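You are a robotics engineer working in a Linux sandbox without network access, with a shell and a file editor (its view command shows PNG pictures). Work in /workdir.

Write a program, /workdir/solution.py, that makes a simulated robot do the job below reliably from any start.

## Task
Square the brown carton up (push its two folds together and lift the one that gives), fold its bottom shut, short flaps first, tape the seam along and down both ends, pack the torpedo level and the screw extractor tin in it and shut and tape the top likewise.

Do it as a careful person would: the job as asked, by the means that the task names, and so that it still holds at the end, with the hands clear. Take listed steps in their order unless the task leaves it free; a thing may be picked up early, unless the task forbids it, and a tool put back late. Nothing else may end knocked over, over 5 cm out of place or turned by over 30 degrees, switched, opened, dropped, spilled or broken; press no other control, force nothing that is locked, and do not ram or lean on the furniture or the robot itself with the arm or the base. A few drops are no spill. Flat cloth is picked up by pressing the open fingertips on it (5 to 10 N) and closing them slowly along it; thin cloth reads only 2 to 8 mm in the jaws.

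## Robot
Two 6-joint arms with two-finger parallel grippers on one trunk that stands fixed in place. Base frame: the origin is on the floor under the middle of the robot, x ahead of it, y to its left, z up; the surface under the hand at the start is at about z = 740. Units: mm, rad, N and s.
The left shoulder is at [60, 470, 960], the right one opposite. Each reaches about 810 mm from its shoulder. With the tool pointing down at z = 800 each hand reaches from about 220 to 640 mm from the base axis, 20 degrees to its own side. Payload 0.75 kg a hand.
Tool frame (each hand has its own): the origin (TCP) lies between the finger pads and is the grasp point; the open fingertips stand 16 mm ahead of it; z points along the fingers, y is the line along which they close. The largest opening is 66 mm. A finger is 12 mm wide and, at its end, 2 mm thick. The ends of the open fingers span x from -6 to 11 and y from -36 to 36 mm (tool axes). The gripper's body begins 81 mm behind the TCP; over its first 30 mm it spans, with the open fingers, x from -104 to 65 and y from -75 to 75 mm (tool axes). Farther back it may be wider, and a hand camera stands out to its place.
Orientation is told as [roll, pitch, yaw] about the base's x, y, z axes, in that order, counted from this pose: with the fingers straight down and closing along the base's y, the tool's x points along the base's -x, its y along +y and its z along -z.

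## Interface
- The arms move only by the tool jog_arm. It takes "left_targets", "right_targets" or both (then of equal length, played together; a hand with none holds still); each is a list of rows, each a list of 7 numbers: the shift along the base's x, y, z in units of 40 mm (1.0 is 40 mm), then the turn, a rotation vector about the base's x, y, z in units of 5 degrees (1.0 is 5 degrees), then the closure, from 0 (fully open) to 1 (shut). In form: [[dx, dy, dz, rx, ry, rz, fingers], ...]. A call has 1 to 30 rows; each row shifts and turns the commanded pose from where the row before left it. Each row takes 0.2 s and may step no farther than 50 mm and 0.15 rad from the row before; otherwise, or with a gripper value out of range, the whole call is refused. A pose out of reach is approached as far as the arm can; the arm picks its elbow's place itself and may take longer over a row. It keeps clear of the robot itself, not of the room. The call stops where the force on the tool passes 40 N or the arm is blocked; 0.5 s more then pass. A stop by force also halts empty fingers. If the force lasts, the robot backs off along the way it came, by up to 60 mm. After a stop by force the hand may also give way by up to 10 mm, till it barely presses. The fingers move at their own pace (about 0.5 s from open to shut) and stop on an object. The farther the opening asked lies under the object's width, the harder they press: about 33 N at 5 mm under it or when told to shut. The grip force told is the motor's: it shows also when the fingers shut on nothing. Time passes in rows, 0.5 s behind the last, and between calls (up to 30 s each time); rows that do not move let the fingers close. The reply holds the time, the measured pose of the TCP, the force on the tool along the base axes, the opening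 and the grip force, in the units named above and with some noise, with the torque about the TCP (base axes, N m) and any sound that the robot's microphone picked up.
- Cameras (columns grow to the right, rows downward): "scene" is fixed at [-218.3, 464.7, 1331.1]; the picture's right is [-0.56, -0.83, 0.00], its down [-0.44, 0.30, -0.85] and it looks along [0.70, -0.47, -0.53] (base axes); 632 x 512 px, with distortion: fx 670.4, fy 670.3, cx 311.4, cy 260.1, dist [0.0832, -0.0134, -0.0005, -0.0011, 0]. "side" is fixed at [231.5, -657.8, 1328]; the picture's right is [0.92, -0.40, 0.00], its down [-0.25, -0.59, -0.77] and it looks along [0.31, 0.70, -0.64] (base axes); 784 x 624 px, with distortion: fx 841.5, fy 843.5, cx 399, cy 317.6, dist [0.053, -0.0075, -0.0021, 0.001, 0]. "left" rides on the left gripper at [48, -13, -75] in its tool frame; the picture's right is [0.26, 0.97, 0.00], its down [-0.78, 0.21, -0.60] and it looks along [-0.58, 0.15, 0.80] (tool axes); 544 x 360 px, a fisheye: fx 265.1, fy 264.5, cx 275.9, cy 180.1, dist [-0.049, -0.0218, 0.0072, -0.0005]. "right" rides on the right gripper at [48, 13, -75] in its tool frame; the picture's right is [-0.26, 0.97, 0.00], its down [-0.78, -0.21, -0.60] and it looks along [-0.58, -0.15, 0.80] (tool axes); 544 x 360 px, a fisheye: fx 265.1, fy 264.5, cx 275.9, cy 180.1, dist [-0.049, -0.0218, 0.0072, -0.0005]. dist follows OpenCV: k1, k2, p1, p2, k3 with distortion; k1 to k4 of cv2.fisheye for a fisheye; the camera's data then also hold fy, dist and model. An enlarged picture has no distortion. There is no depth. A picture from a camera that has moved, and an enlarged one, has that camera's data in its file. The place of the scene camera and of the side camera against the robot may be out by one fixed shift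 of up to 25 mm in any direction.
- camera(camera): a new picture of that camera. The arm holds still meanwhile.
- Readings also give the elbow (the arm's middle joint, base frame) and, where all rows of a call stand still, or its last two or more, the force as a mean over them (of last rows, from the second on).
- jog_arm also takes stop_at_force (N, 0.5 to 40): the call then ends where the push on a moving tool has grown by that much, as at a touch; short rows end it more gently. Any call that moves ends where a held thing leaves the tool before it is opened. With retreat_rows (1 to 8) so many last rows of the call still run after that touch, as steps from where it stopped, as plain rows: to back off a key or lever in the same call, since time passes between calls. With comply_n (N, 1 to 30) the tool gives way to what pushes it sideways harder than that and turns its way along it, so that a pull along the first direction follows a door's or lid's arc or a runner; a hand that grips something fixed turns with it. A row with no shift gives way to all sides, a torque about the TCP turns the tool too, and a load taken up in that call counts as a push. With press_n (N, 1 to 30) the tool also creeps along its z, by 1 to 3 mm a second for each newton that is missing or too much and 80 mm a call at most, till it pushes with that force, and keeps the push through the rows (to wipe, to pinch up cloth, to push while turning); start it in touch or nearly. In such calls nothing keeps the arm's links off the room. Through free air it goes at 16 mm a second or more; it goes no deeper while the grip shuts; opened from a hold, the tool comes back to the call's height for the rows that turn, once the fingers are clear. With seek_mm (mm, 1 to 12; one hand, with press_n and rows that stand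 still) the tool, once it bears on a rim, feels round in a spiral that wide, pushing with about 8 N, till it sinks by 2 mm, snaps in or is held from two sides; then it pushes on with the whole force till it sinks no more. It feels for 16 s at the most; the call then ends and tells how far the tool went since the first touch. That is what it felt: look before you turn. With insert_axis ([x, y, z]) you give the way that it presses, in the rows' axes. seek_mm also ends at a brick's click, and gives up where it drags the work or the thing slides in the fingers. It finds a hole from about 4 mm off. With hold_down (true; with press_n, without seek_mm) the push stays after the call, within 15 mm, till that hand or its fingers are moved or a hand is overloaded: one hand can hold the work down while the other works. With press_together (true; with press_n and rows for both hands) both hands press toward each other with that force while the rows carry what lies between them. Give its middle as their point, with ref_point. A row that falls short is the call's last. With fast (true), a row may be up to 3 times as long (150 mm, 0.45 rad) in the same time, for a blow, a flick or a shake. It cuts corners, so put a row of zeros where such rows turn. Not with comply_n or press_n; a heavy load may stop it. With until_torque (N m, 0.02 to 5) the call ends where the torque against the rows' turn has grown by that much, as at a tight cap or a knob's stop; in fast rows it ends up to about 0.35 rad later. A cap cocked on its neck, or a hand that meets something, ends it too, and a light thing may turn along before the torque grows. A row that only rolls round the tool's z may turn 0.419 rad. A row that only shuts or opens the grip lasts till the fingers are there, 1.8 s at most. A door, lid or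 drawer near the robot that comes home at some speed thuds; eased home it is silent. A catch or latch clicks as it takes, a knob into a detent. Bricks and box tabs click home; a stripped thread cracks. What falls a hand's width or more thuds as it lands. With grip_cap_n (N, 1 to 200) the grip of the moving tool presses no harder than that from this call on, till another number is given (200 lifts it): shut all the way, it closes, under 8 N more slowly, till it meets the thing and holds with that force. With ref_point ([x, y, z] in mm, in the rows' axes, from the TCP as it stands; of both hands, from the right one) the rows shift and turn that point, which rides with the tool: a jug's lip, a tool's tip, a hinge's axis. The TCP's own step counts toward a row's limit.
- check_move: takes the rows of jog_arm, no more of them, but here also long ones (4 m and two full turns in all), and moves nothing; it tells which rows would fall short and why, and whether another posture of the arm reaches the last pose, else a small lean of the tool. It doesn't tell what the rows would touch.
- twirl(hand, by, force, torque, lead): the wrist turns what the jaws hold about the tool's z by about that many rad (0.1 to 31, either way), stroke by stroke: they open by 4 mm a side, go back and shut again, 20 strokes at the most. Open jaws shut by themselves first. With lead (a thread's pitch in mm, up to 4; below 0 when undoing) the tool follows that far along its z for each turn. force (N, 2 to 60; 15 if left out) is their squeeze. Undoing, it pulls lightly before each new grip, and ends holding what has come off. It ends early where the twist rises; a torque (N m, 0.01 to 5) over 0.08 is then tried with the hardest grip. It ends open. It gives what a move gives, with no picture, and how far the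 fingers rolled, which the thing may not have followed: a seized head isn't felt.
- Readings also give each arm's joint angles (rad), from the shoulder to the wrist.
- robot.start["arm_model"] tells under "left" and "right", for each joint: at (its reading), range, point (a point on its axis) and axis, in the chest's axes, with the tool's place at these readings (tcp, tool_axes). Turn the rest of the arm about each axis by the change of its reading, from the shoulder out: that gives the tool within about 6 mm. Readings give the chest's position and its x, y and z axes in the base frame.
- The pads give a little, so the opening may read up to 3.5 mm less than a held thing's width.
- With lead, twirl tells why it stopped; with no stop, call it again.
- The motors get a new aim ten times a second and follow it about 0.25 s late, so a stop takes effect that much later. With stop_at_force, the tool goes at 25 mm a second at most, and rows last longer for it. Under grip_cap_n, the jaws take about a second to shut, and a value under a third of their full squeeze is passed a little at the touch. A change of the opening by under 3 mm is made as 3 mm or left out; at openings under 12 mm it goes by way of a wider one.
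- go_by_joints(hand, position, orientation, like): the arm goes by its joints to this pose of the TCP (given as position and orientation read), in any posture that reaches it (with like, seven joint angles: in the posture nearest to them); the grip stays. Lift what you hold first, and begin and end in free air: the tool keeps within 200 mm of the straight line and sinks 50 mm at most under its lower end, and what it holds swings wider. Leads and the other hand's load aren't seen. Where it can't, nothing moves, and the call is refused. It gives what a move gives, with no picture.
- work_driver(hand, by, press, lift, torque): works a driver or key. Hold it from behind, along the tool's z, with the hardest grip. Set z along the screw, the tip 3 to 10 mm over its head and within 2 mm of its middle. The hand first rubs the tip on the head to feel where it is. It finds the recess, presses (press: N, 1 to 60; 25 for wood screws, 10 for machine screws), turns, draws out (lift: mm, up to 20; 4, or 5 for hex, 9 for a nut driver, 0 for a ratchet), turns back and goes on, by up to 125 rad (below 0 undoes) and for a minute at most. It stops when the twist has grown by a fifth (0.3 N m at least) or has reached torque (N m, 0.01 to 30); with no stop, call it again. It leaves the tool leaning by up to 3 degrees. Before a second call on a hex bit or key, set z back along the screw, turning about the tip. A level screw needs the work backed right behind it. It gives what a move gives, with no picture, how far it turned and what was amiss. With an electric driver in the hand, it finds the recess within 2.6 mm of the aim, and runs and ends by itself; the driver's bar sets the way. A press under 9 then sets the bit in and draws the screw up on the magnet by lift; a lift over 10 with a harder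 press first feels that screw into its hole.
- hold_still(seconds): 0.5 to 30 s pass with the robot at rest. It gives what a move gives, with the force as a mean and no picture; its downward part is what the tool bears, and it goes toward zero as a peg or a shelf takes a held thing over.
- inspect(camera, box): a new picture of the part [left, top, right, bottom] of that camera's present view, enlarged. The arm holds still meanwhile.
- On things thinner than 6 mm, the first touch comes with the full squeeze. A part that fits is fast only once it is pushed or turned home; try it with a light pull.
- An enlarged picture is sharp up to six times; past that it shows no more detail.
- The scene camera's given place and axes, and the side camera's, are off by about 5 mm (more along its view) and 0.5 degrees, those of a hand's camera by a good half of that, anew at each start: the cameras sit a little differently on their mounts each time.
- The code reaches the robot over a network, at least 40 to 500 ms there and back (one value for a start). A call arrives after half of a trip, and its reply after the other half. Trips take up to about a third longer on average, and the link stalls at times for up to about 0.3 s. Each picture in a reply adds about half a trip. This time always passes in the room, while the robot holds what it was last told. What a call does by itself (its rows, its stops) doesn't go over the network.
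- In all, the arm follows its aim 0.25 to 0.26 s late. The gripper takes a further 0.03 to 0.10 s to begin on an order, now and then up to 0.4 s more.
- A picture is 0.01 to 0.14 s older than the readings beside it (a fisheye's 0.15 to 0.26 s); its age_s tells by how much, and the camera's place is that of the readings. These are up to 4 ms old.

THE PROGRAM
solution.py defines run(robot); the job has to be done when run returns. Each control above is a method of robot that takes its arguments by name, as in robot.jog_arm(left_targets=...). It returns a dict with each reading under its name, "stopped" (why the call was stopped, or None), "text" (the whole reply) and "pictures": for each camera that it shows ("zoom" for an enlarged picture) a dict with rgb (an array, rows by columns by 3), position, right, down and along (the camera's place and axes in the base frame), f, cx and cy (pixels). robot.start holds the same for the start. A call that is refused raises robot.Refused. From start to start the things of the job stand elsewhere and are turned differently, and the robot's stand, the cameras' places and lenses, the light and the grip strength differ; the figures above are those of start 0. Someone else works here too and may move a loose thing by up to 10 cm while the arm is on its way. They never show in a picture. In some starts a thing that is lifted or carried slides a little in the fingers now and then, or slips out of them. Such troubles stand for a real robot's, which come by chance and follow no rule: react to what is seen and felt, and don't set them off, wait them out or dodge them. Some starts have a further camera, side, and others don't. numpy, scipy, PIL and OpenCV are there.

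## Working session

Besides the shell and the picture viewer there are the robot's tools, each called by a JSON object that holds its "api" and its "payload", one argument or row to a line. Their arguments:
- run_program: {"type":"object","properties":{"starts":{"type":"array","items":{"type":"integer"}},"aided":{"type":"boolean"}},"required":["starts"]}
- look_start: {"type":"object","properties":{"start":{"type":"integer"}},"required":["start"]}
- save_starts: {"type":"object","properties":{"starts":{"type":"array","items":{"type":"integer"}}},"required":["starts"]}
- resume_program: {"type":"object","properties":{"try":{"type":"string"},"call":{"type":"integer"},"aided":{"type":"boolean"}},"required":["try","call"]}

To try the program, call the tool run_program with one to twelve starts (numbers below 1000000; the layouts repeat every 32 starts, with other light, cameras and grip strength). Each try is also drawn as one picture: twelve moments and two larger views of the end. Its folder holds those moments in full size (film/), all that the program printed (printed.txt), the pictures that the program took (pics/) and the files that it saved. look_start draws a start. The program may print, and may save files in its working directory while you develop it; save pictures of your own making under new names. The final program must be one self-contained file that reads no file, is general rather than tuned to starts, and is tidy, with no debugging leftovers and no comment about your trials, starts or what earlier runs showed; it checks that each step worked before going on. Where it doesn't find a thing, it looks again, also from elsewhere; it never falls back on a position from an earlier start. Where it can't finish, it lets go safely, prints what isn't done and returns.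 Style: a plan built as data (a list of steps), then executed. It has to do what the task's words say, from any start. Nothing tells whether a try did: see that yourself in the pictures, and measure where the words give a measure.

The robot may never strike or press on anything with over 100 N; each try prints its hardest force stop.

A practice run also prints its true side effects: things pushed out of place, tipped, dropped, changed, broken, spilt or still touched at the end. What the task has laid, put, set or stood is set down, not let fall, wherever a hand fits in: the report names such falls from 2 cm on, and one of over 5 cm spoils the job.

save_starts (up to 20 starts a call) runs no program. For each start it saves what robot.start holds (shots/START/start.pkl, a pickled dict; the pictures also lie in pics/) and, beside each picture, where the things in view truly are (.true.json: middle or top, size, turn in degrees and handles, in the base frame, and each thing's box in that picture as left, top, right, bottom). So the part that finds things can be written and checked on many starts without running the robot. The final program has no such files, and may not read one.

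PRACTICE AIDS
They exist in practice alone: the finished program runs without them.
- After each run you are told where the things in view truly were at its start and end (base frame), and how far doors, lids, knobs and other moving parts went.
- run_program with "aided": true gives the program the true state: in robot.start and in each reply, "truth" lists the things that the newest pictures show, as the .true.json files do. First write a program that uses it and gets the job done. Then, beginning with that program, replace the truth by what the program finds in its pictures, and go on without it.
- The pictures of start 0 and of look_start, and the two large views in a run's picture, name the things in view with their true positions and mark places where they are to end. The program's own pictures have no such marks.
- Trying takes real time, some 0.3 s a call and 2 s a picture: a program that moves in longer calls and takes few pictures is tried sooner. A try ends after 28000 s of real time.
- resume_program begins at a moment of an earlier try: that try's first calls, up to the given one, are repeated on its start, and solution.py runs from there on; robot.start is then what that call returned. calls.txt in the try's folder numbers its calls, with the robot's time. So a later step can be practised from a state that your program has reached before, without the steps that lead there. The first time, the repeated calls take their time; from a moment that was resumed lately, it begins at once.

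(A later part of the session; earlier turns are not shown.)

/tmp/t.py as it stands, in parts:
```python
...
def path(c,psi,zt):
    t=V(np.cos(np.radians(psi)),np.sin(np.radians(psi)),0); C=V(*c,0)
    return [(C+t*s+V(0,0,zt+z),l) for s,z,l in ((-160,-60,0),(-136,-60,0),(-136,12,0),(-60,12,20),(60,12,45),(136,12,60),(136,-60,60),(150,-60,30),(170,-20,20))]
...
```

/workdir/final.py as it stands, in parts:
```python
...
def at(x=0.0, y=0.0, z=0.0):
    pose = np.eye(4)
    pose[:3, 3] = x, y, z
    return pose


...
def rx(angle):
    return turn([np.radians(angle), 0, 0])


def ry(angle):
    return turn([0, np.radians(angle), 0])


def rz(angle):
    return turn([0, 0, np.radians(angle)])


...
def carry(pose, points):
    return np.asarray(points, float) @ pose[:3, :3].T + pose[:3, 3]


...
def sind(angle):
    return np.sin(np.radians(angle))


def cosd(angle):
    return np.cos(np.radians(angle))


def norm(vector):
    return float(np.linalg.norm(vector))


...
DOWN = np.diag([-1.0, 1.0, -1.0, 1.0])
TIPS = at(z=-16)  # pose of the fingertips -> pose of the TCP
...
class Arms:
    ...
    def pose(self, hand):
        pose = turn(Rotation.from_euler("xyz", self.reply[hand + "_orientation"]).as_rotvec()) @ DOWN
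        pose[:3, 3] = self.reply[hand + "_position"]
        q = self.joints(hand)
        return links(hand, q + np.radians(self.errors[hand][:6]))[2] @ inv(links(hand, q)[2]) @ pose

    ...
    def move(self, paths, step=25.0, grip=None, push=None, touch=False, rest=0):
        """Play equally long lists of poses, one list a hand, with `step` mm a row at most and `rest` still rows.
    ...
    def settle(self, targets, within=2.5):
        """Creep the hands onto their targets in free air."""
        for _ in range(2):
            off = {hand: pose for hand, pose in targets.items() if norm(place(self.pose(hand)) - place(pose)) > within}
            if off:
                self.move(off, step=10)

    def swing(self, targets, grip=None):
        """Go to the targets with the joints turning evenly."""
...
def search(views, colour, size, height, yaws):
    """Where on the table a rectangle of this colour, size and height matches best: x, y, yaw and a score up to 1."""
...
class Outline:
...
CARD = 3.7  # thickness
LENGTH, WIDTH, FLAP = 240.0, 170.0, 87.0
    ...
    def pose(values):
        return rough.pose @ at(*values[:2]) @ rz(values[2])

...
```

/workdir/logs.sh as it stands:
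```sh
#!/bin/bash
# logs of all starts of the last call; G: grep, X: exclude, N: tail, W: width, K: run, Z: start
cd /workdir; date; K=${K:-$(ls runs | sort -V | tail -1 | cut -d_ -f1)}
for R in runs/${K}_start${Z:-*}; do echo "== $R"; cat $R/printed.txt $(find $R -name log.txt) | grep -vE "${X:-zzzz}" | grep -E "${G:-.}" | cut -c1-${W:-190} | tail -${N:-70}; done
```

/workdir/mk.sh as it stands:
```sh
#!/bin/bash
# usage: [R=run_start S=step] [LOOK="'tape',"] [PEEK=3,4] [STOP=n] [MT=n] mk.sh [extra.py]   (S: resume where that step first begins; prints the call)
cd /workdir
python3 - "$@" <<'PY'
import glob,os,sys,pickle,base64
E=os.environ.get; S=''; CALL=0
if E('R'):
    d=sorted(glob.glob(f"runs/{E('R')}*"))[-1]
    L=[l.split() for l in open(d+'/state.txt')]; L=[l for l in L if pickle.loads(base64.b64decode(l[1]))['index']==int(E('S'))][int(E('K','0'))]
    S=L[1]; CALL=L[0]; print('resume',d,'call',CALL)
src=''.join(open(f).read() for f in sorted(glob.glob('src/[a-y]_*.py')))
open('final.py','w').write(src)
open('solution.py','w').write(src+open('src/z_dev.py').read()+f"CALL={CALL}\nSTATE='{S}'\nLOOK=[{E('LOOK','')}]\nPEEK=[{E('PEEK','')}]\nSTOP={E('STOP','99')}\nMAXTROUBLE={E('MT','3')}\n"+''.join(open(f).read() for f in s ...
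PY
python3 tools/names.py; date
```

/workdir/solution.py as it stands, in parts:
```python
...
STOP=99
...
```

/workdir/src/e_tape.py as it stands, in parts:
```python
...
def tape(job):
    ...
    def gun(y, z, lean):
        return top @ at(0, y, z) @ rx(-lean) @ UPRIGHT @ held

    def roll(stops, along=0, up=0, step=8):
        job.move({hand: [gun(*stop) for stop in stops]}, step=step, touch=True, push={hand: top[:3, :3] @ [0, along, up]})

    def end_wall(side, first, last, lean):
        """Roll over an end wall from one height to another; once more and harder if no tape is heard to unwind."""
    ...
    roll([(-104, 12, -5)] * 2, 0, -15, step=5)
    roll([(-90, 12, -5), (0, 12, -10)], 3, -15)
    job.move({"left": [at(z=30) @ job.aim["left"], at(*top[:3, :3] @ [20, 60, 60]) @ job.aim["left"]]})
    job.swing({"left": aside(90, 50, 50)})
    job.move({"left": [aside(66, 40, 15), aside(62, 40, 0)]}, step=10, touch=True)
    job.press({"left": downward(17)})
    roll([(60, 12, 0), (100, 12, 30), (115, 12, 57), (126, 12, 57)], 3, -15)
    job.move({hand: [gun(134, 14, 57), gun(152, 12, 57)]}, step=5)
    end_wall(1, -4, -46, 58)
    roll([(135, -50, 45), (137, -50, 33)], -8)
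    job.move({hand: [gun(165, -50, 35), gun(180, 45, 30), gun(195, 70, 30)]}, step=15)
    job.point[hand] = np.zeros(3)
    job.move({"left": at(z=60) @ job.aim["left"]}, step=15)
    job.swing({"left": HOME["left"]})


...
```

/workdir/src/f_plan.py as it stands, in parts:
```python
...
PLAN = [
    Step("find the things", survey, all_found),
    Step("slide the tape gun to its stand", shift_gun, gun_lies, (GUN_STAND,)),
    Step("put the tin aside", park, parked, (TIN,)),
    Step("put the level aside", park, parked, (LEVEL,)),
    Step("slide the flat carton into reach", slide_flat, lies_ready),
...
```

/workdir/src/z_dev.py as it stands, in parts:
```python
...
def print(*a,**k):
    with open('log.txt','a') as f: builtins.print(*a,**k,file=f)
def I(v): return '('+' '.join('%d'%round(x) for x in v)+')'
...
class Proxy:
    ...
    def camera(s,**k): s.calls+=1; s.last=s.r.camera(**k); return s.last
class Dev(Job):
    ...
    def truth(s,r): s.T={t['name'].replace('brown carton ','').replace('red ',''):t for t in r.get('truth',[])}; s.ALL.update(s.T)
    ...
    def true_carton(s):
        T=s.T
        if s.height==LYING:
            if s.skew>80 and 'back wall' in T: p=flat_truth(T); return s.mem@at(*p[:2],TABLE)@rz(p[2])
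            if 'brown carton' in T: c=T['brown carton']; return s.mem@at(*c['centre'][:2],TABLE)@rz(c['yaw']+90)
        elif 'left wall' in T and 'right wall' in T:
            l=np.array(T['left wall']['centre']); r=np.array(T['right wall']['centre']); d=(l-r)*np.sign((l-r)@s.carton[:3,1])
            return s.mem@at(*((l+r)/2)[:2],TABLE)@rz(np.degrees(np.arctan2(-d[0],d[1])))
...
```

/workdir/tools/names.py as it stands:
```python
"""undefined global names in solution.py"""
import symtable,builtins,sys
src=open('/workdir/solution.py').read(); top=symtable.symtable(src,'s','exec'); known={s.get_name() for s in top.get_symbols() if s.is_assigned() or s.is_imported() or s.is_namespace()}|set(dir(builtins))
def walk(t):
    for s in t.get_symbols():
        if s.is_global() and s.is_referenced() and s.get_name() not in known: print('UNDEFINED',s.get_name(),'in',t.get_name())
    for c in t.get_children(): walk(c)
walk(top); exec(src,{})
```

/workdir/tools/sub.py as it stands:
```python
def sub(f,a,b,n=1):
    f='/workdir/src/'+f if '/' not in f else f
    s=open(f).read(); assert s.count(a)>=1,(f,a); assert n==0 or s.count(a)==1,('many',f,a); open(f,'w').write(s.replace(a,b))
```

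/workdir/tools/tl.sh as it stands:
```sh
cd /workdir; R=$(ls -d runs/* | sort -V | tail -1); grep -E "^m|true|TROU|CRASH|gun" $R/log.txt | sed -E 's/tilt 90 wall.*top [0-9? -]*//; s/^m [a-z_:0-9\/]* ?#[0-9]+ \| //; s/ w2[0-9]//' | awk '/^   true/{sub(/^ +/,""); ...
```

View /tmp/m.png

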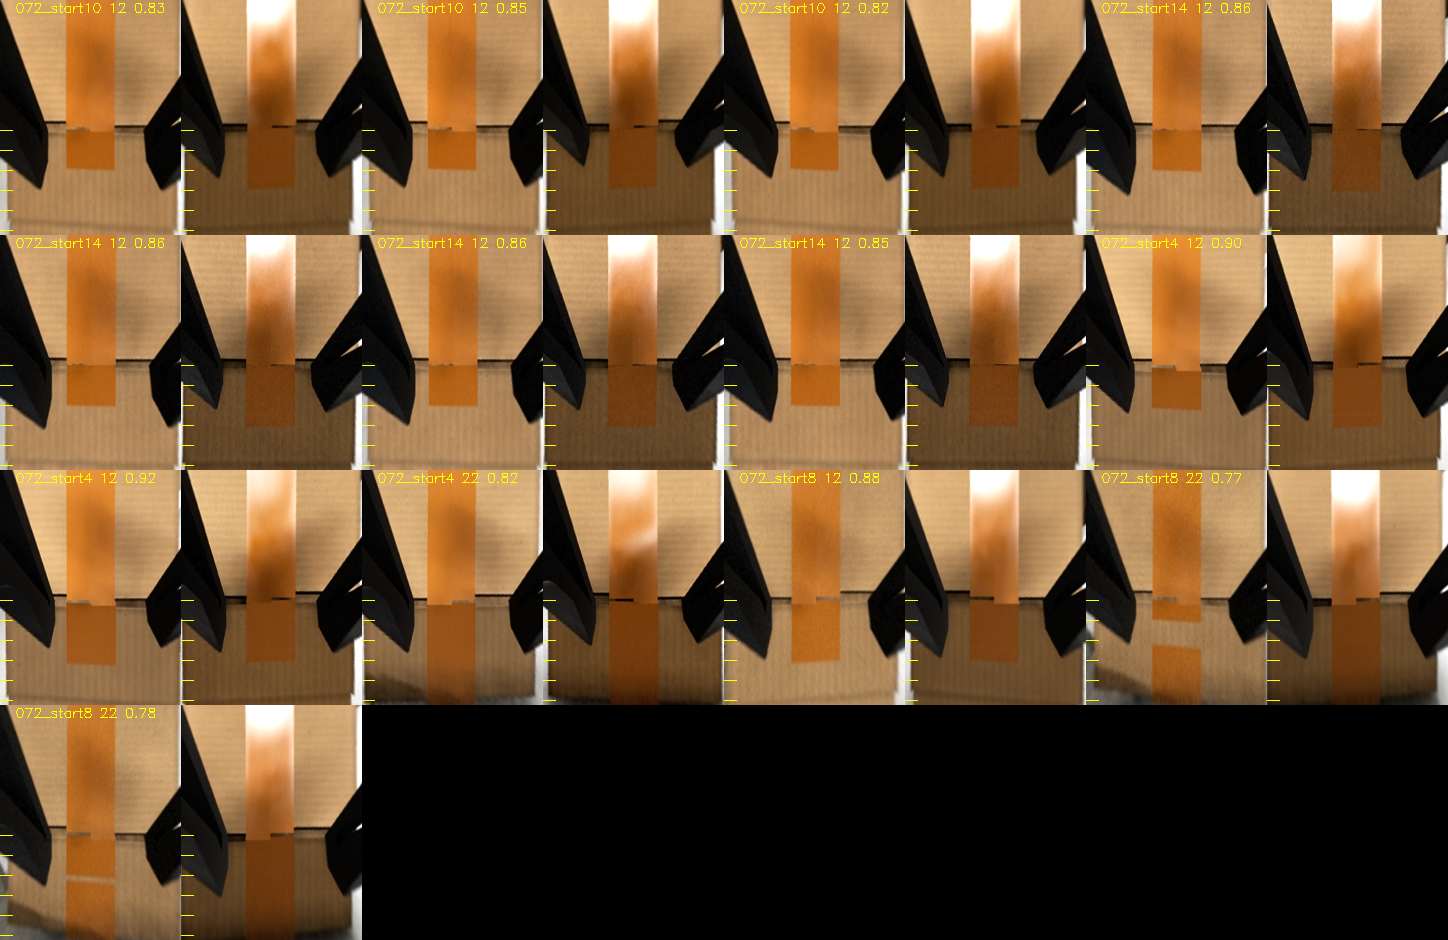

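```bash
cd /workdir; python3 - <<'EOF'
import sys
sys.path.insert(0,'tools')
from sub import sub
sub('e_tape.py','end_wall(1, -4, -46, 58)','end_wall(1, -4, -58, 58)')
sub('e_tape.py','roll([(135, -50, 45), (137, -50, 33)], -8)','roll([(135, -58, 45), (137, -55, 33)], -10)')
sub('e_tape.py','gun(165, -50, 35)','gun(165, -55, 35)')
EOF
R=072_start14 S=10 K=0 LOOK="'tape:'," STOP=13 MT=0 ./mk.sh
```

```text
resume runs/072_start14 call 152
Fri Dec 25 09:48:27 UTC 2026
```

{"api": "resume_program", "payload": {
  "try": "072_start14",
  "call": 152,
  "aided": true
}}

```text
start 14: the program ran to its end; ended at 419 s after 86 calls; force stops 0; side effects: none; picture: runs/073_start14/film.png
truly, at the start (base frame, mm): brown carton middle [295.0, -70.0, 742.0], turned -85.0 degrees; torpedo level middle [466.0, 81.0, 759.0], turned -95.0 degrees; brown carton inside top [251.0, -74.0, 828.0], turned -85.0 degrees; screw extractor tin middle [569.0, 10.0, 755.0], turned 102.0 degrees; brown carton back wall middle [311.0, -239.0, 752.0], turned to 178.0 degrees (shut 90.0, open 0.0); brown carton back top flap middle [405.0, -230.0, 752.0], turned to 0.0 degrees (shut 90.0, open 0.0); brown carton right wall middle [315.0, -274.0, 745.0], turned to 2.0 degrees (shut 90.0, open 0.0); brown carton right top flap middle [404.0, -265.0, 745.0], turned to -0.0 degrees (shut 90.0, open 0.0); brown carton left top flap middle [381.0, -26.0, 749.0], turned to 0.0 degrees (shut 90.0, open 0.0); brown carton back bottom flap middle [218.0, -248.0, 752.0], turned to 0.0 degrees (shut 90.0, open 0.0); brown carton left wall middle [292.0, -35.0, 749.0], turned to 2.0 degrees (shut 90.0, open 0.0); brown carton right bottom flap middle [225.0, -282.0, 745.0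], turned to -0.0 degrees (shut 90.0, open 0.0); brown carton front top flap middle [388.0, -61.0, 742.0], turned to 0.0 degrees (shut 90.0, open 0.0); brown carton left bottom flap middle [202.0, -43.0, 749.0], turned to 0.0 degrees (shut 90.0, open 0.0); brown carton front bottom flap middle [202.0, -78.0, 742.0], turned to 0.0 degrees (shut 90.0, open 0.0); leaflet middle [724.0, -292.0, 873.0], turned -79.0 degrees
truly, at the end (base frame, mm): brown carton middle [361.0, -187.0, 876.0], turned -23.0 degrees; torpedo level middle [452.0, 402.0, 759.0], turned 0.0 degrees; brown carton inside top [395.0, -107.0, 921.0], turned -23.0 degrees; screw extractor tin middle [543.0, 332.0, 755.0], turned -179.0 degrees; brown carton right bottom flap middle [467.0, -137.0, 923.0], turned to 90.5 degrees (shut 90.0, open 0.0); brown carton left bottom flap middle [322.0, -76.0, 923.0], turned to 90.2 degrees (shut 90.0, open 0.0); brown carton right wall middle [507.0, -154.0, 876.0], turned to 90.3 degrees (shut 90.0, open 0.0); brown carton left wall middle [282.0, -60.0, 876.0], turned to 90.3 degrees (shut 90.0, open 0.0); brown carton front bottom flap middle [378.0, -147.0, 927.0], turned to 90.3 degrees (shut 90.0, open 0.0); brown carton back bottom flap middle [411.0, -66.0, 927.0], turned to 90.3 degrees (shut 90.0, open 0.0); brown carton right top flap middle [507.0, -154.0, 787.0], turned to 0.0 degrees (shut 90.0, open 0.0); brown carton back wall middle [427.0, -26.0, 876.0], turned to 89.7 degrees (shut 90.0, open 0.0); brown carton left top flap middle [282.0, -60.0, 787.0], turned to -0.0 degrees (shut 90.0, open 0.0); brown carton front top flap middle [362.0, -187.0, 783.0], turned to 0.4 degrees (shut 90.0, open 0.0); leaflet middle [724.0, -292.0,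 873.0], turned -79.0 degrees; red tape gun middle [517.0, -572.0, 769.0], turned 11.0 degrees
truly, parts that move: brown carton back wall turns from 90 (shut) to 0 (open) degrees: 178 at the start, 45 to 178 on the way, 89.7 at the end; brown carton back top flap turns from 90 (shut) to 0 (open) degrees: 0 at the start, -1.6 to 3.8 on the way, 1.7 at the end; brown carton right wall turns from 90 (shut) to 0 (open) degrees: 2 at the start, 2 to 135 on the way, 90.3 at the end; brown carton right top flap turns from 90 (shut) to 0 (open) degrees: -0 at the start, -0 to -0 on the way, 0 at the end; brown carton left top flap turns from 90 (shut) to 0 (open) degrees: 0 at the start, 0 to 0 on the way, -0 at the end; brown carton back bottom flap turns from 90 (shut) to 0 (open) degrees: 0 at the start, -0.2 to 90.4 on the way, 90.3 at the end; brown carton left wall turns from 90 (shut) to 0 (open) degrees: 2 at the start, 2 to 135 on the way, 90.3 at the end; brown carton right bottom flap turns from 90 (shut) to 0 (open) degrees: -0 at the start, -0 to 159.8 on the way, 90.5 at the end
```

```bash
cd /workdir; N=26 tools/tl.sh; G='TROUBLE|CHECK|END|  tape' ./logs.sh
```

```text
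r(538 -170 1050) e(-9 11 -10)(-1 1 3) F(30 6 -2)   true (382 -105) 65 z876 | inhand (8 17 -13)(2 4 6) roller (-1 -136 -71) lean 0 side -1 steer -1 #173
r(536 -167 1110) e(-11 14 7)(0 -1 3) F(-15 -15 -17) TEXT heard: rip   true (382 -105) 65 z876 | inhand (9 18 -12)(1 4 6) roller (4 -137 -12) lean 2 side -0 steer -2 #175
r(525 -159 1155) e(-22 22 12)(2 1 3) F(-14 -7 -16) TEXT heard: rip WARN {'right beyond': 4}   true (382 -105) 65 z876 | inhand (6 -1 -9)(0 3 0) roller (6 -99 39) lean -6 side -0 steer -2 #177
r(524 -165 1135) e(5 3 -4) F(28 12 10)   true (382 -105) 65 z876 | inhand (7 -1 -8)(0 3 0) roller (-4 -104 18) lean -5 side -2 steer 0 #179
r(517 -172 1126) e(-2 -4 1) F(16 6 18) TEXT heard: rip   true (382 -105) 65 z876 | inhand (4 -10 -12)(0 4 -3) roller (-5 -90 12) lean -9 side -0 steer 2 #181
r(430 -129 1116) e(-9 1 -4) F(14 6 15) TEXT heard: rip, rip   true (382 -105) 65 z876 | inhand (2 -16 -12)(-1 4 -4) roller (-7 29 11) lean -16 side -1 steer 0 #183
l(271 -32 1002) e(0 -1 -6) F(4 -15 0) w66   true (382 -105) 65 z876 | inhand (2 -16 -17)(2 5 -5) roller (-2 30 12) lean -16 side -1 steer 3 #185
l(382 14 994) e(3 3 5) F(-12 9 -2) w66   true (382 -105) 65 z876 | inhand (2 -16 -16)(2 5 -5) roller (-2 31 12) lean -16 side -1 steer 3 #187
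l(372 -21 950) e(-4 -2 10) F(5 -3 11) w66   true (382 -105) 65 z876 | inhand (2 -16 -17)(2 5 -5) roller (-3 31 12) lean -16 side -1 steer 3 #189
l(370 -23 949) e(-6 -4 10) F(11 -9 34) w66   true (382 -105) 65 z876 | inhand (2 -17 -16)(2 5 -5) roller (-3 32 12) lean -16 side -1 steer 3 #191
r(123 8 1054) e(-17 1 -15)(-3 0 3) F(6 -15 -7)   true (383 -101) 65 z876 | inhand (0 -5 -10)(0 5 0) roller (-14 142 -4) lean 58 side -3 steer -3 #194
r(108 18 1081) e(-8 -1 12)(-1 -2 3) F(6 -16 -8)   true (383 -101) 65 z876 | inhand (0 -4 -10)(0 5 0) roller (-6 159 25) lean 59 side -0 steer -3 #196
r(118 16 1053) e(2 -2 2) F(-1 2 0)   true (383 -101) 65 z876 | inhand (1 -4 -9)(0 5 0) roller (-12 148 -4) lean 59 side -0 steer 0 #198
r(144 8 1043) e(14 -5 -8)(0 0 -3) F(-10 16 -5)   true (383 -101) 65 z876 | inhand (-3 -23 -9)(-2 5 -6) roller (-15 135 -28) lean 52 side -1 steer 2 #200
r(144 3 990) e(14 -10 -7)(0 1 -4) F(-10 6 3)   true (383 -101) 65 z876 | inhand (-2 -24 -8)(-1 5 -6) roller (-22 136 -85) lean 51 side -1 steer 3 #202
r(116 18 996) e(0 -1 -1) F(4 -15 -4)   true (383 -101) 65 z876 | inhand (-3 -24 -7)(-2 4 -6) roller (-12 167 -77) lean 52 side -1 steer -1 #204
r(114 24 1044) e(-2 5 -8) F(0 1 -12)   true (383 -101) 65 z876 | inhand (-3 -23 -8)(-2 5 -6) roller (-8 169 -28) lean 52 side -2 steer -2 #206
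r(153 0 1050) e(24 -12 -1)(0 0 -5) F(-14 22 -5)   true (393 -106) 67 z876 | inhand (-2 -23 -10)(-2 5 -6) roller (-16 136 -22) lean 52 side -1 steer 6 #208
r(153 -7 997) e(24 -19 0)(0 0 -5) F(-13 7 3)   true (395 -106) 68 z876 | inhand (-2 -25 -8)(-2 5 -6) roller (-23 138 -78) lean 51 side -1 steer 7 #210
r(118 14 1006) e(2 -5 9) F(5 -15 -4)   true (395 -106) 68 z876 | inhand (-3 -23 -10)(-2 5 -6) roller (-4 177 -67) lean 52 side 0 steer 1 #212
r(200 -20 1044) e(12 -5 -4)(-2 -1 -3) F(-5 17 -1)   true (395 -106) 68 z876 | inhand (-2 -25 -8)(-3 5 -6) roller (-9 156 -68) lean 28 side -2 steer 3 #214
r(142 12 1175) e(-1 6 -2) F(3 -18 -16) TEXT heard: snap   true (395 -106) 68 z876 | inhand (-1 -21 -8)(-2 4 -5) roller (3 232 59) lean 25 side -1 steer 2 #216
l(373 -21 992) e(-3 -3 -7) F(-2 0 -6) w66   true (395 -106) 68 z876 | inhand (0 -20 -9)(-3 5 -5) roller (4 230 60) lean 25 side -1 steer 0 #218
l(383 330 1052) e(3 0 12) F(11 -6 2) w66   true ? z876 | inhand (0 -20 -8)(-2 4 -5) roller (-4 218 60) lean 25 side -1 steer -1 #220
STEP 12 lay the tape gun down and check the bottom's tape t=369/151r(452 -603 1183) e(9 -4 1) F(17 1 4)r(585 -393 1312) e(7 3 -18)(-1 6 0) F(2 3 -10)r(450 -595 865) e(-20 0 22) F(3 -1 1)r(471 -596 796
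   true (395 -106) 68 z876 #238
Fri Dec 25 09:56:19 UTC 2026
== runs/073_start14
  tape left ..##########
  tape right ############
  tape left ...
  tape right ###
CHECK FAILED
END t=418/191 troubles 1
```

```bash
cd /workdir; python3 - <<'EOF'
import glob,re
for f in sorted(glob.glob('runs/*/log.txt')):
    L=open(f).read().split('\n'); out=[]
    for a,b in zip(L,L[1:]):
        m=re.search(r'roller \((-?\d+) (-?\d+) (-?\d+)\) lean (-?\d+) side (-?\d+) steer (-?\d+)',b)
        if m and a.startswith('m ') and '| r(' in a:
            x,y,z,l,s,st=map(int,m.groups())
            if 131<=abs(y)<=139 and z<5:
                F=re.search(r'\| r\(.*?F\((.*?)\)',a).group(1)
                out.append('%d,%d,%d l%d st%d F(%s)%s'%(x,y,z,l,st,F,' RIP' if 'rip' in a else ''))
    if out: print(f.split('/')[1],' | '.join(out))
EOF
```

```text
068_start0 -3,-136,-82 l-1 st-2 F(22 1 -3) | 6,-135,-25 l-1 st-2 F(6 0 -12) | 3,-133,1 l-1 st3 F(23 2 2) RIP | -4,-136,-72 l-1 st-1 F(14 2 -6) | 6,-134,-15 l-2 st1 F(6 0 -12) | -8,134,-16 l59 st0 F(-3 2 0) | -6,135,-29 l56 st-1 F(-6 4 0) RIP | -9,135,-76 l54 st-1 F(-7 5 2) RIP | 6,-137,-17 l0 st-1 F(11 0 -10) RIP | 3,132,1 l60 st-2 F(-4 2 4) | 3,131,2 l62 st-1 F(-10 8 5)
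069_start0 -6,-135,-77 l-4 st-3 F(21 2 -4) | -6,-135,-79 l-4 st-2 F(14 0 -7) | -2,-135,-81 l-1 st-1 F(16 0 -6) | 1,-135,-83 l1 st0 F(19 1 -4) | 5,-135,-71 l1 st-1 F(7 -2 -12) | 5,-134,-62 l1 st-3 F(8 -2 -12) | 5,-134,-54 l1 st-3 F(7 -1 -12) | 8,-134,-44 l1 st0 F(5 -2 -12) RIP | 6,-135,-37 l1 st-3 F(7 0 -12) RIP | 7,-136,-30 l1 st-1 F(7 -1 -12) | 6,-135,-21 l1 st-3 F(6 -1 -12) | 6,-135,-14 l1 st-3 F(8 -1 -12) RIP | 7,-133,-4 l0 st-2 F(7 -1 -12)
070_start0 1,-134,-75 l0 st1 F(22 2 -3) | 9,-135,-14 l1 st-1 F(6 0 -11) RIP | -6,139,-7 l57 st-4 F(4 -12 -5) RIP | -2,136,-36 l54 st1 F(-6 3 2) RIP | -2,137,-89 l52 st-1 F(-8 5 0) RIP
073_start14 -1,-136,-71 l0 st-1 F(30 6 -2) | 4,-137,-12 l2 st-2 F(-15 -15 -17) RIP | -15,135,-28 l52 st2 F(-10 16 -5) | -22,136,-85 l51 st3 F(-10 6 3) | -16,136,-22 l52 st6 F(-14 22 -5) | -23,138,-78 l51 st7 F(-13 7 3)
```

```bash
cd /workdir; for r in 071_start5 072_start5; do echo == $r; grep -E "^m square|TROU|true|cal " runs/$r/log.txt | awk '/m square/{c++} c>0 && c<=11 || /cal /' | sed -E 's/ w[0-9]+//g; s/^m square:[0-9]+ //; s/bottom.*//' | cut -c1-150 | head -14; done; echo; for r in runs/07[12]_start*; do echo $r $(grep -E "^m square" $r/log.txt | grep -A1 -E "l\(.* r\(" | grep -E "^m square:[0-9]+ #[0-9]+ \| r\(" -B1 | head -2 | sed -E 's/ w[0-9]+//g; s/^m square:[0-9]+ #[0-9]+//') $(grep -cE "^m square" $r/log.txt); done | cut -c1-200
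```

```text
== 071_start5
  cal [367.48 -64.22 -13.23] share 0.91 min 0.74
#72 | l(398 80 798) e(-4 3 -3) F(2 -1 4) | r(392 -372 825) e(-2 -1 6) F(10 6 -5)
#73 | l(405 77 801) e(3 0 0) F(-9 5 4) | r(394 -371 821) e(0 0 2) F(-8 -3 4)
#74 | l(401 77 799) e(-1 0 -2) F(4 -4 -3)
#75 | l(401 78 755) e(-1 0 6) F(-9 7 10) | r(392 -372 769) e(-1 -1 0) F(-5 -1 4)
#76 | l(406 66 755) e(4 3 6) F(-6 12 10) | r(394 -337 767) e(0 -12 -2) F(-11 -17 8)
#77 | r(395 -318 839) e(0 -11 -5) F(-3 -14 -6)
#78 | r(400 -162 926) e(3 0 0) F(-8 -11 3)
#79 | r(405 -159 930) e(3 -1 3) F(-12 -12 18)
#80 | r(412 -157 936) e(6 -5 3) F(-16 -18 19)
#81 | l(409 208 984) e(5 -4 2) F(0 -1 -8)
#82 | r(415 -57 886) e(6 -3 1) F(-14 -21 14)
== 072_start5
  cal [367.38 -64.12 -13.22] share 0.91 min 0.77
#71 | l(392 79 796) e(-5 3 -6) F(3 -1 4) | r(395 -374 824) e(-1 -2 5) F(11 5 -5)
#72 | l(401 76 803) e(4 -1 2) F(-7 3 2) | r(397 -371 820) e(0 0 1) F(-10 -3 3)
#73 | l(394 77 799) e(-4 0 -3) F(5 -2 2)
#74 | l(400 77 754) e(2 0 5) F(-8 8 10) | r(397 -373 770) e(1 -1 1) F(0 0 4)
#75 | l(404 64 755) e(6 2 5) F(-6 13 9) | r(397 -338 768) e(1 -12 -1) F(-10 -19 9)
#76 | r(398 -328 838) e(1 -21 -6)(-3 1 0) F(-4 -22 -8)
#77 | r(396 -372 768) e(0 -1 -1) F(10 6 -8)
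#78 | l(398 78 799) e(1 1 -2) F(8 -8 -9) | r(397 -367 817) e(1 1 1) F(-2 -3 -8)
#79 | l(396 75 755) e(-1 -2 5) F(-7 9 9) | r(394 -368 768) e(-2 0 2) F(-3 -2 5)
#80 | l(400 62 755) e(3 1 5) F(-7 12 10) | r(397 -336 766) e(0 -14 0) F(-12 -22 10)
#81 | r(397 -328 836) e(1 -22 -7)(-4 1 0) F(-4 -24 -7)

runs/071_start1 | l(405 62 753) e(4 4 4) F(-9 15 13) | r(402 -342 768) e(0 -13 -1) F(-10 -20 10) | r(403 -324 839) e(1 -12 -5) F(-3 -18 -5) 11
runs/071_start2 | l(406 70 801) e(2 0 0) F(-10 6 4) | r(404 -379 822) e(2 -1 3) F(-8 -1 3) | r(402 -378 819) e(1 1 0) F(-3 -2 3) 12
runs/071_start3 | l(401 61 754) e(3 3 5) F(-7 14 12) | r(397 -341 769) e(-1 -12 0) F(-9 -19 7) | r(399 -331 839) e(1 -21 -5)(-3 1 0) F(-3 -23 -9) 17
runs/071_start4 | l(415 60 755) e(7 3 5) F(-8 14 12) | r(404 -343 768) e(0 -13 -1) F(-16 -20 16) | r(405 -326 839) e(1 -13 -4) F(-3 -16 -5) 11
runs/071_start5 | l(406 66 755) e(4 3 6) F(-6 12 10) | r(394 -337 767) e(0 -12 -2) F(-11 -17 8) | r(395 -318 839) e(0 -11 -5) F(-3 -14 -6) 12
runs/071_start6 | l(387 70 802) e(1 0 0) F(-9 6 5) | r(412 -377 822) e(1 0 2) F(-9 -3 4) | r(412 -377 820) e(1 1 1) F(-5 -1 4) 12
runs/072_start10 | l(408 53 756) e(5 4 6) F(-8 16 15) | r(404 -351 768) e(0 -13 -1) F(-12 -21 13) | r(406 -333 840) e(2 -13 -4) F(-2 -17 -5) 16
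runs/072_start12 | l(418 69 803) e(-1 -1 2) F(0 1 4) | r(394 -379 824) e(-4 -2 5) F(8 5 -4) | r(399 -377 821) e(1 0 2) F(-8 -1 4) 11
runs/072_start14 | l(402 65 756) e(7 2 7) F(-6 14 14) | r(400 -340 768) e(2 -16 -1) F(-12 -23 13) | r(401 -320 839) e(3 -15 -5) F(-3 -18 -5) 11
runs/072_start16 | l(409 57 754) e(3 2 5) F(-10 14 11) | r(404 -347 767) e(1 -16 -2) F(-14 -22 16) | r(405 -328 839) e(2 -14 -5) F(-2 -16 -4) 12
runs/072_start4 | l(410 54 754) e(4 2 5) F(-6 14 11) | r(408 -350 768) e(2 -15 -1) F(-12 -21 10) | r(408 -332 839) e(3 -15 -5) F(-3 -16 -5) 12
runs/072_start5 | l(404 64 755) e(6 2 5) F(-6 13 9) | r(397 -338 768) e(1 -12 -1) F(-10 -19 9) | r(398 -328 838) e(1 -21 -6)(-3 1 0) F(-4 -22 -8) 33
runs/072_start8 | l(409 56 755) e(6 2 6) F(-8 16 11) | r(404 -347 767) e(0 -14 -2) F(-9 -19 11) | r(405 -330 840) e(1 -15 -4) F(-2 -16 -5) 12
runs/072_start9 | l(408 58 753) e(6 2 4) F(-8 14 8) | r(411 -346 768) e(2 -14 -1) F(-9 -22 9) | r(412 -328 840) e(3 -14 -4) F(-2 -16 -5) 12
```

```bash
cd /workdir; cat > /tmp/p.py <<'EOF'
def square(job):
    flat=job.carton
    def stop(y, z, lean=45): return flat @ at(0, y, z) @ rx(-lean) @ DOWN @ TIPS
    def fold(angle): return flat @ at(-22, -110 - WIDTH * cosd(angle) - CARD * sind(angle) ** 2, CARD + WIDTH * sind(angle))
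    def behind(angle, press, lean=0, tilt=25):
        return (fold(angle) @ at(0, press * cosd(angle), -1 - 7 * min(1, angle / 30) - press * sind(angle) / 2)
                @ rx(lean * max(0, 1 - angle / 50)) @ ry(-tilt) @ rz(-45) @ DOWN @ at(-9.7, 33) @ TIPS)
    def wall():
        job.truth(job.robot.camera(camera='side' if 'side' in job.cams else 'scene')); w=job.T.get('left wall') or job.T.get('right wall'); c=job.T.get('brown carton')
        d=norm(carry(job.pose("left"), [0, 0, 16]) - carry(job.pose("right"), [9.7, -33, 16]))
        return '%.1f/t%s/d%.0f/F%s%s'%(w['now'],c and c['tilt'],d,I(job.reply['left_force']),I(job.reply['right_force']))
    for lean,press,fl in VAR:
        above = {"left": stop(145, 30), "right": at(z=30) @ behind(0, -30, lean)}
        job.swing(above, grip={"left": 1, "right": 0}); job.settle(above)
        job.move({"left": stop(145, -2), "right": behind(0, -30, lean)}, step=12, touch=True)
        o='V %s before %s'%((lean,press,fl),wall())
        job.move({"left": [stop(130, fl)] * 2, "right": [behind(0, p, lean) for p in (-15, press)]}, step=6, touch=True)
        o+=' pressed '+wall()
        job.move({"right": behind(8, press, lean)}, step=6, touch=True)
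        o+=' lifted '+wall()
        job.move({"right": [behind(8,8,lean),behind(0,8,lean),behind(0,-30,lean)]}, step=10)
        print(o)
    raise Halt
VAR=[(5,16,-2),(-3,16,-2),(-12,16,-2),(-22,16,-2),(-3,16,2),(-12,16,2),(-3,24,2),(-12,24,2),(5,24,2),(-3,16,4),(-12,16,4),(-3,16,6),(-3,16,-2)]
PLAN[5]=PLAN[5]._replace(do=square)
EOF
R=072_start5 S=5 K=0 STOP=6 MT=0 ./mk.sh /tmp/p.py
```

```text
resume runs/072_start5 call 70
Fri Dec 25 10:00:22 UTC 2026
```

{"api": "resume_program", "payload": {
  "try": "072_start5",
  "call": 70,
  "aided": true
}}

```text
start 5: the program ran to its end; ended at 136 s after 7 calls; force stops 1, the hardest at 40 N; side effects: none; picture: runs/074_start5/film.png
truly, at the start (base frame, mm): brown carton middle [365.0, -68.0, 742.0], turned -104.0 degrees; torpedo level middle [439.0, 254.0, 759.0], turned 108.0 degrees; brown carton inside top [322.0, -57.0, 828.0], turned -104.0 degrees; screw extractor tin middle [275.0, 212.0, 755.0], turned 144.0 degrees; brown carton back wall middle [324.0, -233.0, 752.0], turned to 178.0 degrees (shut 90.0, open 0.0); brown carton back bottom flap middle [233.0, -210.0, 752.0], turned to 0.0 degrees (shut 90.0, open 0.0); brown carton left wall middle [374.0, -34.0, 749.0], turned to 2.0 degrees (shut 90.0, open 0.0); brown carton front bottom flap middle [274.0, -45.0, 742.0], turned to 0.0 degrees (shut 90.0, open 0.0); brown carton left bottom flap middle [287.0, -12.0, 749.0], turned to 0.0 degrees (shut 90.0, open 0.0); brown carton back top flap middle [415.0, -256.0, 752.0], turned to 0.0 degrees (shut 90.0, open 0.0); brown carton front top flap middle [457.0, -91.0, 742.0], turned to 0.0 degrees (shut 90.0, open 0.0); brown carton left top flap middle [461.0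, -56.0, 749.0], turned to 0.0 degrees (shut 90.0, open 0.0); leaflet middle [682.0, -158.0, 873.0], turned -98.0 degrees
truly, at the end (base frame, mm): brown carton middle [396.0, -84.0, 742.0], turned -91.0 degrees; torpedo level middle [551.0, 399.0, 759.0], turned 179.0 degrees; brown carton inside top [351.0, -83.0, 828.0], turned -91.0 degrees; screw extractor tin middle [545.0, 328.0, 755.0], turned 179.0 degrees; brown carton left wall middle [396.0, -49.0, 749.0], turned to 2.0 degrees (shut 90.0, open 0.0); brown carton back wall middle [393.0, -254.0, 752.0], turned to 178.0 degrees (shut 90.0, open 0.0); brown carton left bottom flap middle [306.0, -48.0, 749.0], turned to 0.0 degrees (shut 90.0, open 0.0); brown carton back bottom flap middle [300.0, -252.0, 752.0], turned to 0.0 degrees (shut 90.0, open 0.0); brown carton left top flap middle [486.0, -50.0, 749.0], turned to 0.0 degrees (shut 90.0, open 0.0); brown carton back top flap middle [487.0, -255.0, 752.0], turned to 0.0 degrees (shut 90.0, open 0.0); brown carton front bottom flap middle [302.0, -83.0, 742.0], turned to 0.0 degrees (shut 90.0, open 0.0); brown carton front top flap middle [489.0, -85.0, 742.0], turned to 0.0 degrees (shut 90.0, open 0.0); red tape gun middle [507.0, -571.0, 769.0], turned 11.0 degrees; leaflet middle [682.0, -158.0, 873.0], turned -98.0 degrees
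truly, parts that move: brown carton back wall turns from 90 (shut) to 0 (open) degrees: 178 at the start, 178 to 178 on the way, 178 at the end; brown carton back bottom flap turns from 90 (shut) to 0 (open) degrees: 0 at the start, 0 to 0 on the way, 0 at the end; brown carton left wall turns from 90 (shut) to 0 (open) degrees: 2 at the start, 2 to 2 on the way, 2 at the end; brown carton front bottom flap turns from 90 (shut) to 0 (open) degrees: 0 at the start, 0 to 0 on the way, 0 at the end; brown carton left bottom flap turns from 90 (shut) to 0 (open) degrees: 0 at the start, 0 to 0 on the way, 0 at the end; brown carton back top flap turns from 90 (shut) to 0 (open) degrees: 0 at the start, 0 to 0 on the way, 0 at the end; brown carton front top flap turns from 90 (shut) to 0 (open) degrees: 0 at the start, 0 to 0 on the way, 0 at the end; brown carton left top flap turns from 90 (shut) to 0 (open) degrees: 0 at the start, 0 to 0 on the way, 0 at the end
```

```bash
cd /workdir; G='^V|TROU|CRASH' W=220 ./logs.sh
```

```text
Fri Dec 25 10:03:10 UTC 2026
== runs/074_start5
TROUBLE stopped in row 9 (right hand): the force on the tool passed its limit at 40 N (the readings are from after the stop); th
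```

```bash
cd /workdir; grep -E "^m" runs/074_start5/log.txt | cut -c1-170; python3 - <<'EOF'
s=open('/tmp/p.py').read()
s=s.replace('''        job.move({"left": [stop(130, fl)] * 2, "right": [behind(0, p, lean) for p in (-15, press)]}, step=6, touch=True)
        o+=' pressed '+wall()
        job.move({"right": behind(8, press, lean)}, step=6, touch=True)
        o+=' lifted '+wall()
        job.move({"right": [behind(8,8,lean),behind(0,8,lean),behind(0,-30,lean)]}, step=10)
''','''        try:
            job.move({"left": [stop(130, fl)] * 2, "right": [behind(0, p, lean) for p in (-15, press)]}, step=6, touch=True)
            o+=' pressed '+wall()
            job.move({"right": behind(8, press, lean)}, step=6, touch=True)
            o+=' lifted '+wall()
            job.move({"right": [behind(8,8,lean),behind(0,8,lean),behind(0,-30,lean)]}, step=10)
        except Trouble: o+=' STOP'; job.move({"right": at(0,-10,5)@job.pose('right')})
        job.carton=flat=job.true_carton() if job.true_carton() is not None else flat
''')
s=s[:s.index('VAR=')]+'''VAR=[(-3,16,-2),(-12,16,-2),(-22,16,-2),(5,12,2),(-3,16,2),(-12,16,2),(-3,20,2),(-12,20,2),(-3,16,4),(-12,16,4),(-3,16,6),(-3,16,-2)]
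PLAN[5]=PLAN[5]._replace(do=square)
'''
open('/tmp/p.py','w').write(s)
EOF
R=072_start5 S=5 K=0 STOP=6 MT=0 ./mk.sh /tmp/p.py
```

```text
m square:13 #71 | l(393 80 777) e(-5 3 -4) F(2 -1 4) w0 | r(395 -376 807) e(-2 -1 6) F(12 4 -7) w66
m square:13 #72 | l(400 76 781) e(3 -1 0) F(-9 5 5) w0 | r(396 -376 802) e(-1 0 1) F(-9 -2 4) w66
m square:13 #73 | l(396 78 779) e(-1 1 -2) F(3 -4 0) w0
m square:14 #74 | l(399 77 762) e(1 0 13) F(-6 4 5) w0 | r(397 -377 788) e(1 -1 17) F(-6 -2 4) w66 TEXT right hand out of reach, approached as far as the arm can: row 2 (
m square:16 #76 | l(396 61 762) e(-1 -1 12) F(-1 0 1) w0 | r(397 -356 770) e(1 -26 -2) F(-5 0 8) w66 TEXT stopped in row 9 (right hand): the force on the tool passed its 
resume runs/072_start5 call 70
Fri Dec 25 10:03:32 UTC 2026
```

{"api": "resume_program", "payload": {
  "try": "072_start5",
  "call": 70,
  "aided": true
}}

```text
start 5: the program ran to its end; ended at 266 s after 106 calls; force stops 0; side effects: pa tin is still touched; picture: runs/075_start5/film.png
truly, at the start (base frame, mm): brown carton middle [365.0, -68.0, 742.0], turned -104.0 degrees; torpedo level middle [439.0, 254.0, 759.0], turned 108.0 degrees; brown carton inside top [322.0, -57.0, 828.0], turned -104.0 degrees; screw extractor tin middle [275.0, 212.0, 755.0], turned 144.0 degrees; brown carton back wall middle [324.0, -233.0, 752.0], turned to 178.0 degrees (shut 90.0, open 0.0); brown carton back bottom flap middle [233.0, -210.0, 752.0], turned to 0.0 degrees (shut 90.0, open 0.0); brown carton left wall middle [374.0, -34.0, 749.0], turned to 2.0 degrees (shut 90.0, open 0.0); brown carton front bottom flap middle [274.0, -45.0, 742.0], turned to 0.0 degrees (shut 90.0, open 0.0); brown carton left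 bottom flap middle [287.0, -12.0, 749.0], turned to 0.0 degrees (shut 90.0, open 0.0); brown carton back top flap middle [415.0, -256.0, 752.0], turned to 0.0 degrees (shut 90.0, open 0.0); brown carton front top flap middle [457.0, -91.0, 742.0], turned to 0.0 degrees (shut 90.0, open 0.0); brown carton left top flap middle [461.0, -56.0, 749.0], turned to 0.0 degrees (shut 90.0, open 0.0); leaflet middle [682.0, -158.0, 873.0], turned -98.0 degrees
truly, at the end (base frame, mm): brown carton middle [471.0, 112.0, 742.0], turned -99.0 degrees; torpedo level middle [551.0, 399.0, 759.0], turned 179.0 degrees; brown carton inside top [427.0, 120.0, 828.0], turned -99.0 degrees; screw extractor tin middle [562.0, 311.0, 755.0], turned 178.0 degrees; brown carton left wall middle [477.0, 147.0, 749.0], turned to 2.0 degrees (shut 90.0, open 0.0); brown carton left top flap middle [566.0, 132.0, 749.0], turned to 0.0 degrees (shut 90.0, open 0.0); brown carton left bottom flap middle [388.0, 162.0, 749.0], turned to 0.0 degrees (shut 90.0, open 0.0); brown carton right bottom flap middle [349.0, -75.0, 745.0], turned to 0.0 degrees (shut 90.0, open 0.0); brown carton right top flap middle [527.0, -104.0, 745.0], turned to 0.1 degrees (shut 90.0, open 0.0); brown carton back wall middle [444.0, -55.0, 752.0], turned to 178.0 degrees (shut 90.0, open 0.0); brown carton front top flap middle [564.0, 97.0, 742.0], turned to 0.1 degrees (shut 90.0, open 0.0); brown carton front bottom flap middle [379.0, 128.0, 742.0], turned to 0.0 degrees (shut 90.0, open 0.0); brown carton back bottom flap middle [351.0, -40.0, 752.0], turned to 0.0 degrees (shut 90.0, open 0.0); brown carton back top flap middle [536.0, -70.0, 752.0], turned to 0.0 degrees (shut 90.0, open 0.0); leaflet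 middle [682.0, -158.0, 873.0], turned -98.0 degrees; red tape gun middle [507.0, -571.0, 769.0], turned 11.0 degrees
truly, parts that move: brown carton back wall turns from 90 (shut) to 0 (open) degrees: 178 at the start, 172.2 to 178 on the way, 178 at the end; brown carton back bottom flap turns from 90 (shut) to 0 (open) degrees: 0 at the start, 0 to 0 on the way, 0 at the end; brown carton left wall turns from 90 (shut) to 0 (open) degrees: 2 at the start, 2 to 7.8 on the way, 2 at the end; brown carton front bottom flap turns from 90 (shut) to 0 (open) degrees: 0 at the start, 0 to 0.1 on the way, 0 at the end; brown carton left bottom flap turns from 90 (shut) to 0 (open) degrees: 0 at the start, 0 to 0 on the way, 0 at the end; brown carton back top flap turns from 90 (shut) to 0 (open) degrees: 0 at the start, 0 to 0 on the way, 0 at the end; brown carton front top flap turns from 90 (shut) to 0 (open) degrees: 0 at the start, 0 to 0.1 on the way, 0.1 at the end; brown carton left top flap turns from 90 (shut) to 0 (open) degrees: 0 at the start, 0 to 0 on the way, 0 at the end
```

```bash
cd /workdir; G='^V|TROU|CRASH' W=220 ./logs.sh
```

```text
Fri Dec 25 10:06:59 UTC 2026
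== runs/075_start5
V (-3, 16, -2) before 2.0/t0/d456/F(-10 9 12)(-8 -3 5) pressed 2.0/t0/d410/F(-5 12 10)(-10 -19 9) lifted 7.8/t0/d409/F(-5 12 10)(1 -10 -9)
V (-12, 16, -2) before 2.0/t0/d456/F(-7 6 6)(-3 -2 6) pressed 2.0/t0/d410/F(-2 10 6)(-9 -21 10) lifted 2.0/t2/d410/F(-3 10 7)(8 -4 -10)
V (-22, 16, -2) before 2.0/t2/d455/F(-12 8 12)(-10 -8 13) pressed 2.0/t2/d407/F(-7 15 17)(-7 -16 16) lifted 2.0/t2/d400/F(-7 13 14)(9 8 -8)
V (5, 12, 2) before 2.0/t2/d453/F(-7 7 9)(-9 -2 13) pressed 2.0/t2/d398/F(-8 6 5)(-8 -10 9) lifted 2.0/t2/d394/F(-6 5 5)(0 -1 -7)
V (-3, 16, 2) before 2.0/t2/d455/F(-9 6 7)(-1 1 12) pressed 2.0/t2/d401/F(-7 6 5)(-10 -13 13) lifted 2.0/t2/d396/F(-7 5 5)(-1 -1 -9)
V (-12, 16, 2) before 2.0/t0/d453/F(-8 6 6)(-3 -2 4) pressed 2.0/t0/d410/F(-5 10 6)(-11 -20 8) lifted 2.0/t2/d410/F(-4 10 4)(8 2 -10)
V (-3, 20, 2) before 2.0/t0/d455/F(-10 7 11)(1 1 4) pressed 2.0/t0/d410/F(-6 12 9)(-12 -24 12) lifted 6.1/t0/d409/F(-5 12 8)(-1 -11 -10)
V (-12, 20, 2) before 2.0/t0/d456/F(-8 3 5)(-6 -5 5) pressed 2.0/t0/d410/F(-2 10 5)(-11 -23 10) lifted 2.0/t1/d410/F(-2 11 3)(7 2 -9)
V (-3, 16, 4) before 2.0/t0/d455/F(-9 5 6)(2 2 4) pressed 2.0/t0/d409/F(0 7 0)(-12 -21 9) lifted 2.0/t1/d409/F(2 6 0)(-1 -9 -9)
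V (-12, 16, 4) before 2.0/t1/d452/F(-10 0 18)(-2 0 6) pressed 2.0/t1/d411/F(-4 9 2)(-12 -21 9) lifted 2.0/t0/d397/F(-4 2 1)(8 9 -8)
V (-3, 16, 6) before 2.0/t0/d455/F(-15 7 26)(-6 -5 5) pressed 2.0/t0/d398/F(2 2 4)(-8 -11 3) lifted 2.0/t0/d397/F(0 3 2)(-1 -2 -8)
V (-3, 16, -2) before 2.0/t0/d456/F(-16 6 27)(1 4 3) pressed 2.0/t0/d403/F(-10 11 25)(-8 -12 4) lifted 2.0/t0/d402/F(-9 10 25)(1 2 -8)
```

```bash
cd /workdir; cat > /tmp/p.py <<'EOF'
def square(job):
    flat=job.carton
    def stop(y, z, lean=45): return flat @ at(0, y, z) @ rx(-lean) @ DOWN @ TIPS
    def fold(angle): return flat @ at(-22, -110 - WIDTH * cosd(angle) - CARD * sind(angle) ** 2, CARD + WIDTH * sind(angle))
    def behind(angle, press, lean=0, dz=0, tilt=25):
        return (fold(angle) @ at(0, press * cosd(angle), dz -1 - 7 * min(1, angle / 30)*(dz==0) - press * sind(angle) / 2)
                @ rx(lean * max(0, 1 - angle / 50)) @ ry(-tilt) @ rz(-45) @ DOWN @ at(-9.7, 33) @ TIPS)
    def wall():
        job.truth(job.robot.camera(camera='side' if 'side' in job.cams else 'scene')); w=job.T.get('left wall') or job.T.get('right wall'); c=job.T.get('brown carton')
        d=norm(carry(job.pose("left"), [0, 0, 16]) - carry(job.pose("right"), [9.7, -33, 16]))
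        return '%.0f/t%s/d%.0f/F%d'%(w['now'],c and c['tilt'],d,job.reply['right_force'][1])
    for lean,press,fl,dz,step in VAR:
        above = {"left": stop(145, 25), "right": at(z=25) @ behind(0, -30, lean)}
        o='V %s '%((lean,press,fl,dz,step),)
        try:
            job.swing(above, grip={"left": 1, "right": 0})
            job.move({"left": stop(145, -2), "right": behind(0, -30, lean,dz)}, step=12, touch=True)
            job.move({"left": [stop(130, fl)] * 2, "right": [behind(0, p, lean,dz) for p in (-15, press)]}, step=6, touch=True)
            job.move({"right": [behind(a, press, lean,dz) for a in (0,5,10)]}, step=step, touch=True)
            o+=wall()
            job.move({"right": [behind(5,8,lean,dz),behind(0,8,lean,dz),behind(0,-30,lean,dz)]}, step=10)
        except Trouble: o+=' STOP'; job.move({"right": at(0,-15,0)@job.pose('right')})
        job.move({"left": stop(145,2)})
        print(o)
    raise Halt
VAR=[(-3,15,-2,0,10),(-3,15,-2,0,4),(-3,20,-2,0,10),(-3,15,1,0,10),(-3,20,1,0,10),(-3,20,1,0,4),(1,15,1,0,10),(1,20,1,0,10),(1,20,1,0,4),(5,15,1,0,10),(5,20,1,0,10),(-7,20,1,0,10),(-7,20,1,0,4),(5,15,1,4,10),(5,20,1,4,10),(10,15,1,4,10),(10,15,1,6,10),(-3,15,-2,0,10)]
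PLAN[5]=PLAN[5]._replace(do=square)
EOF
STOP=6 MT=1 ./mk.sh /tmp/p.py
```

```text
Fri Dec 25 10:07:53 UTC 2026
```

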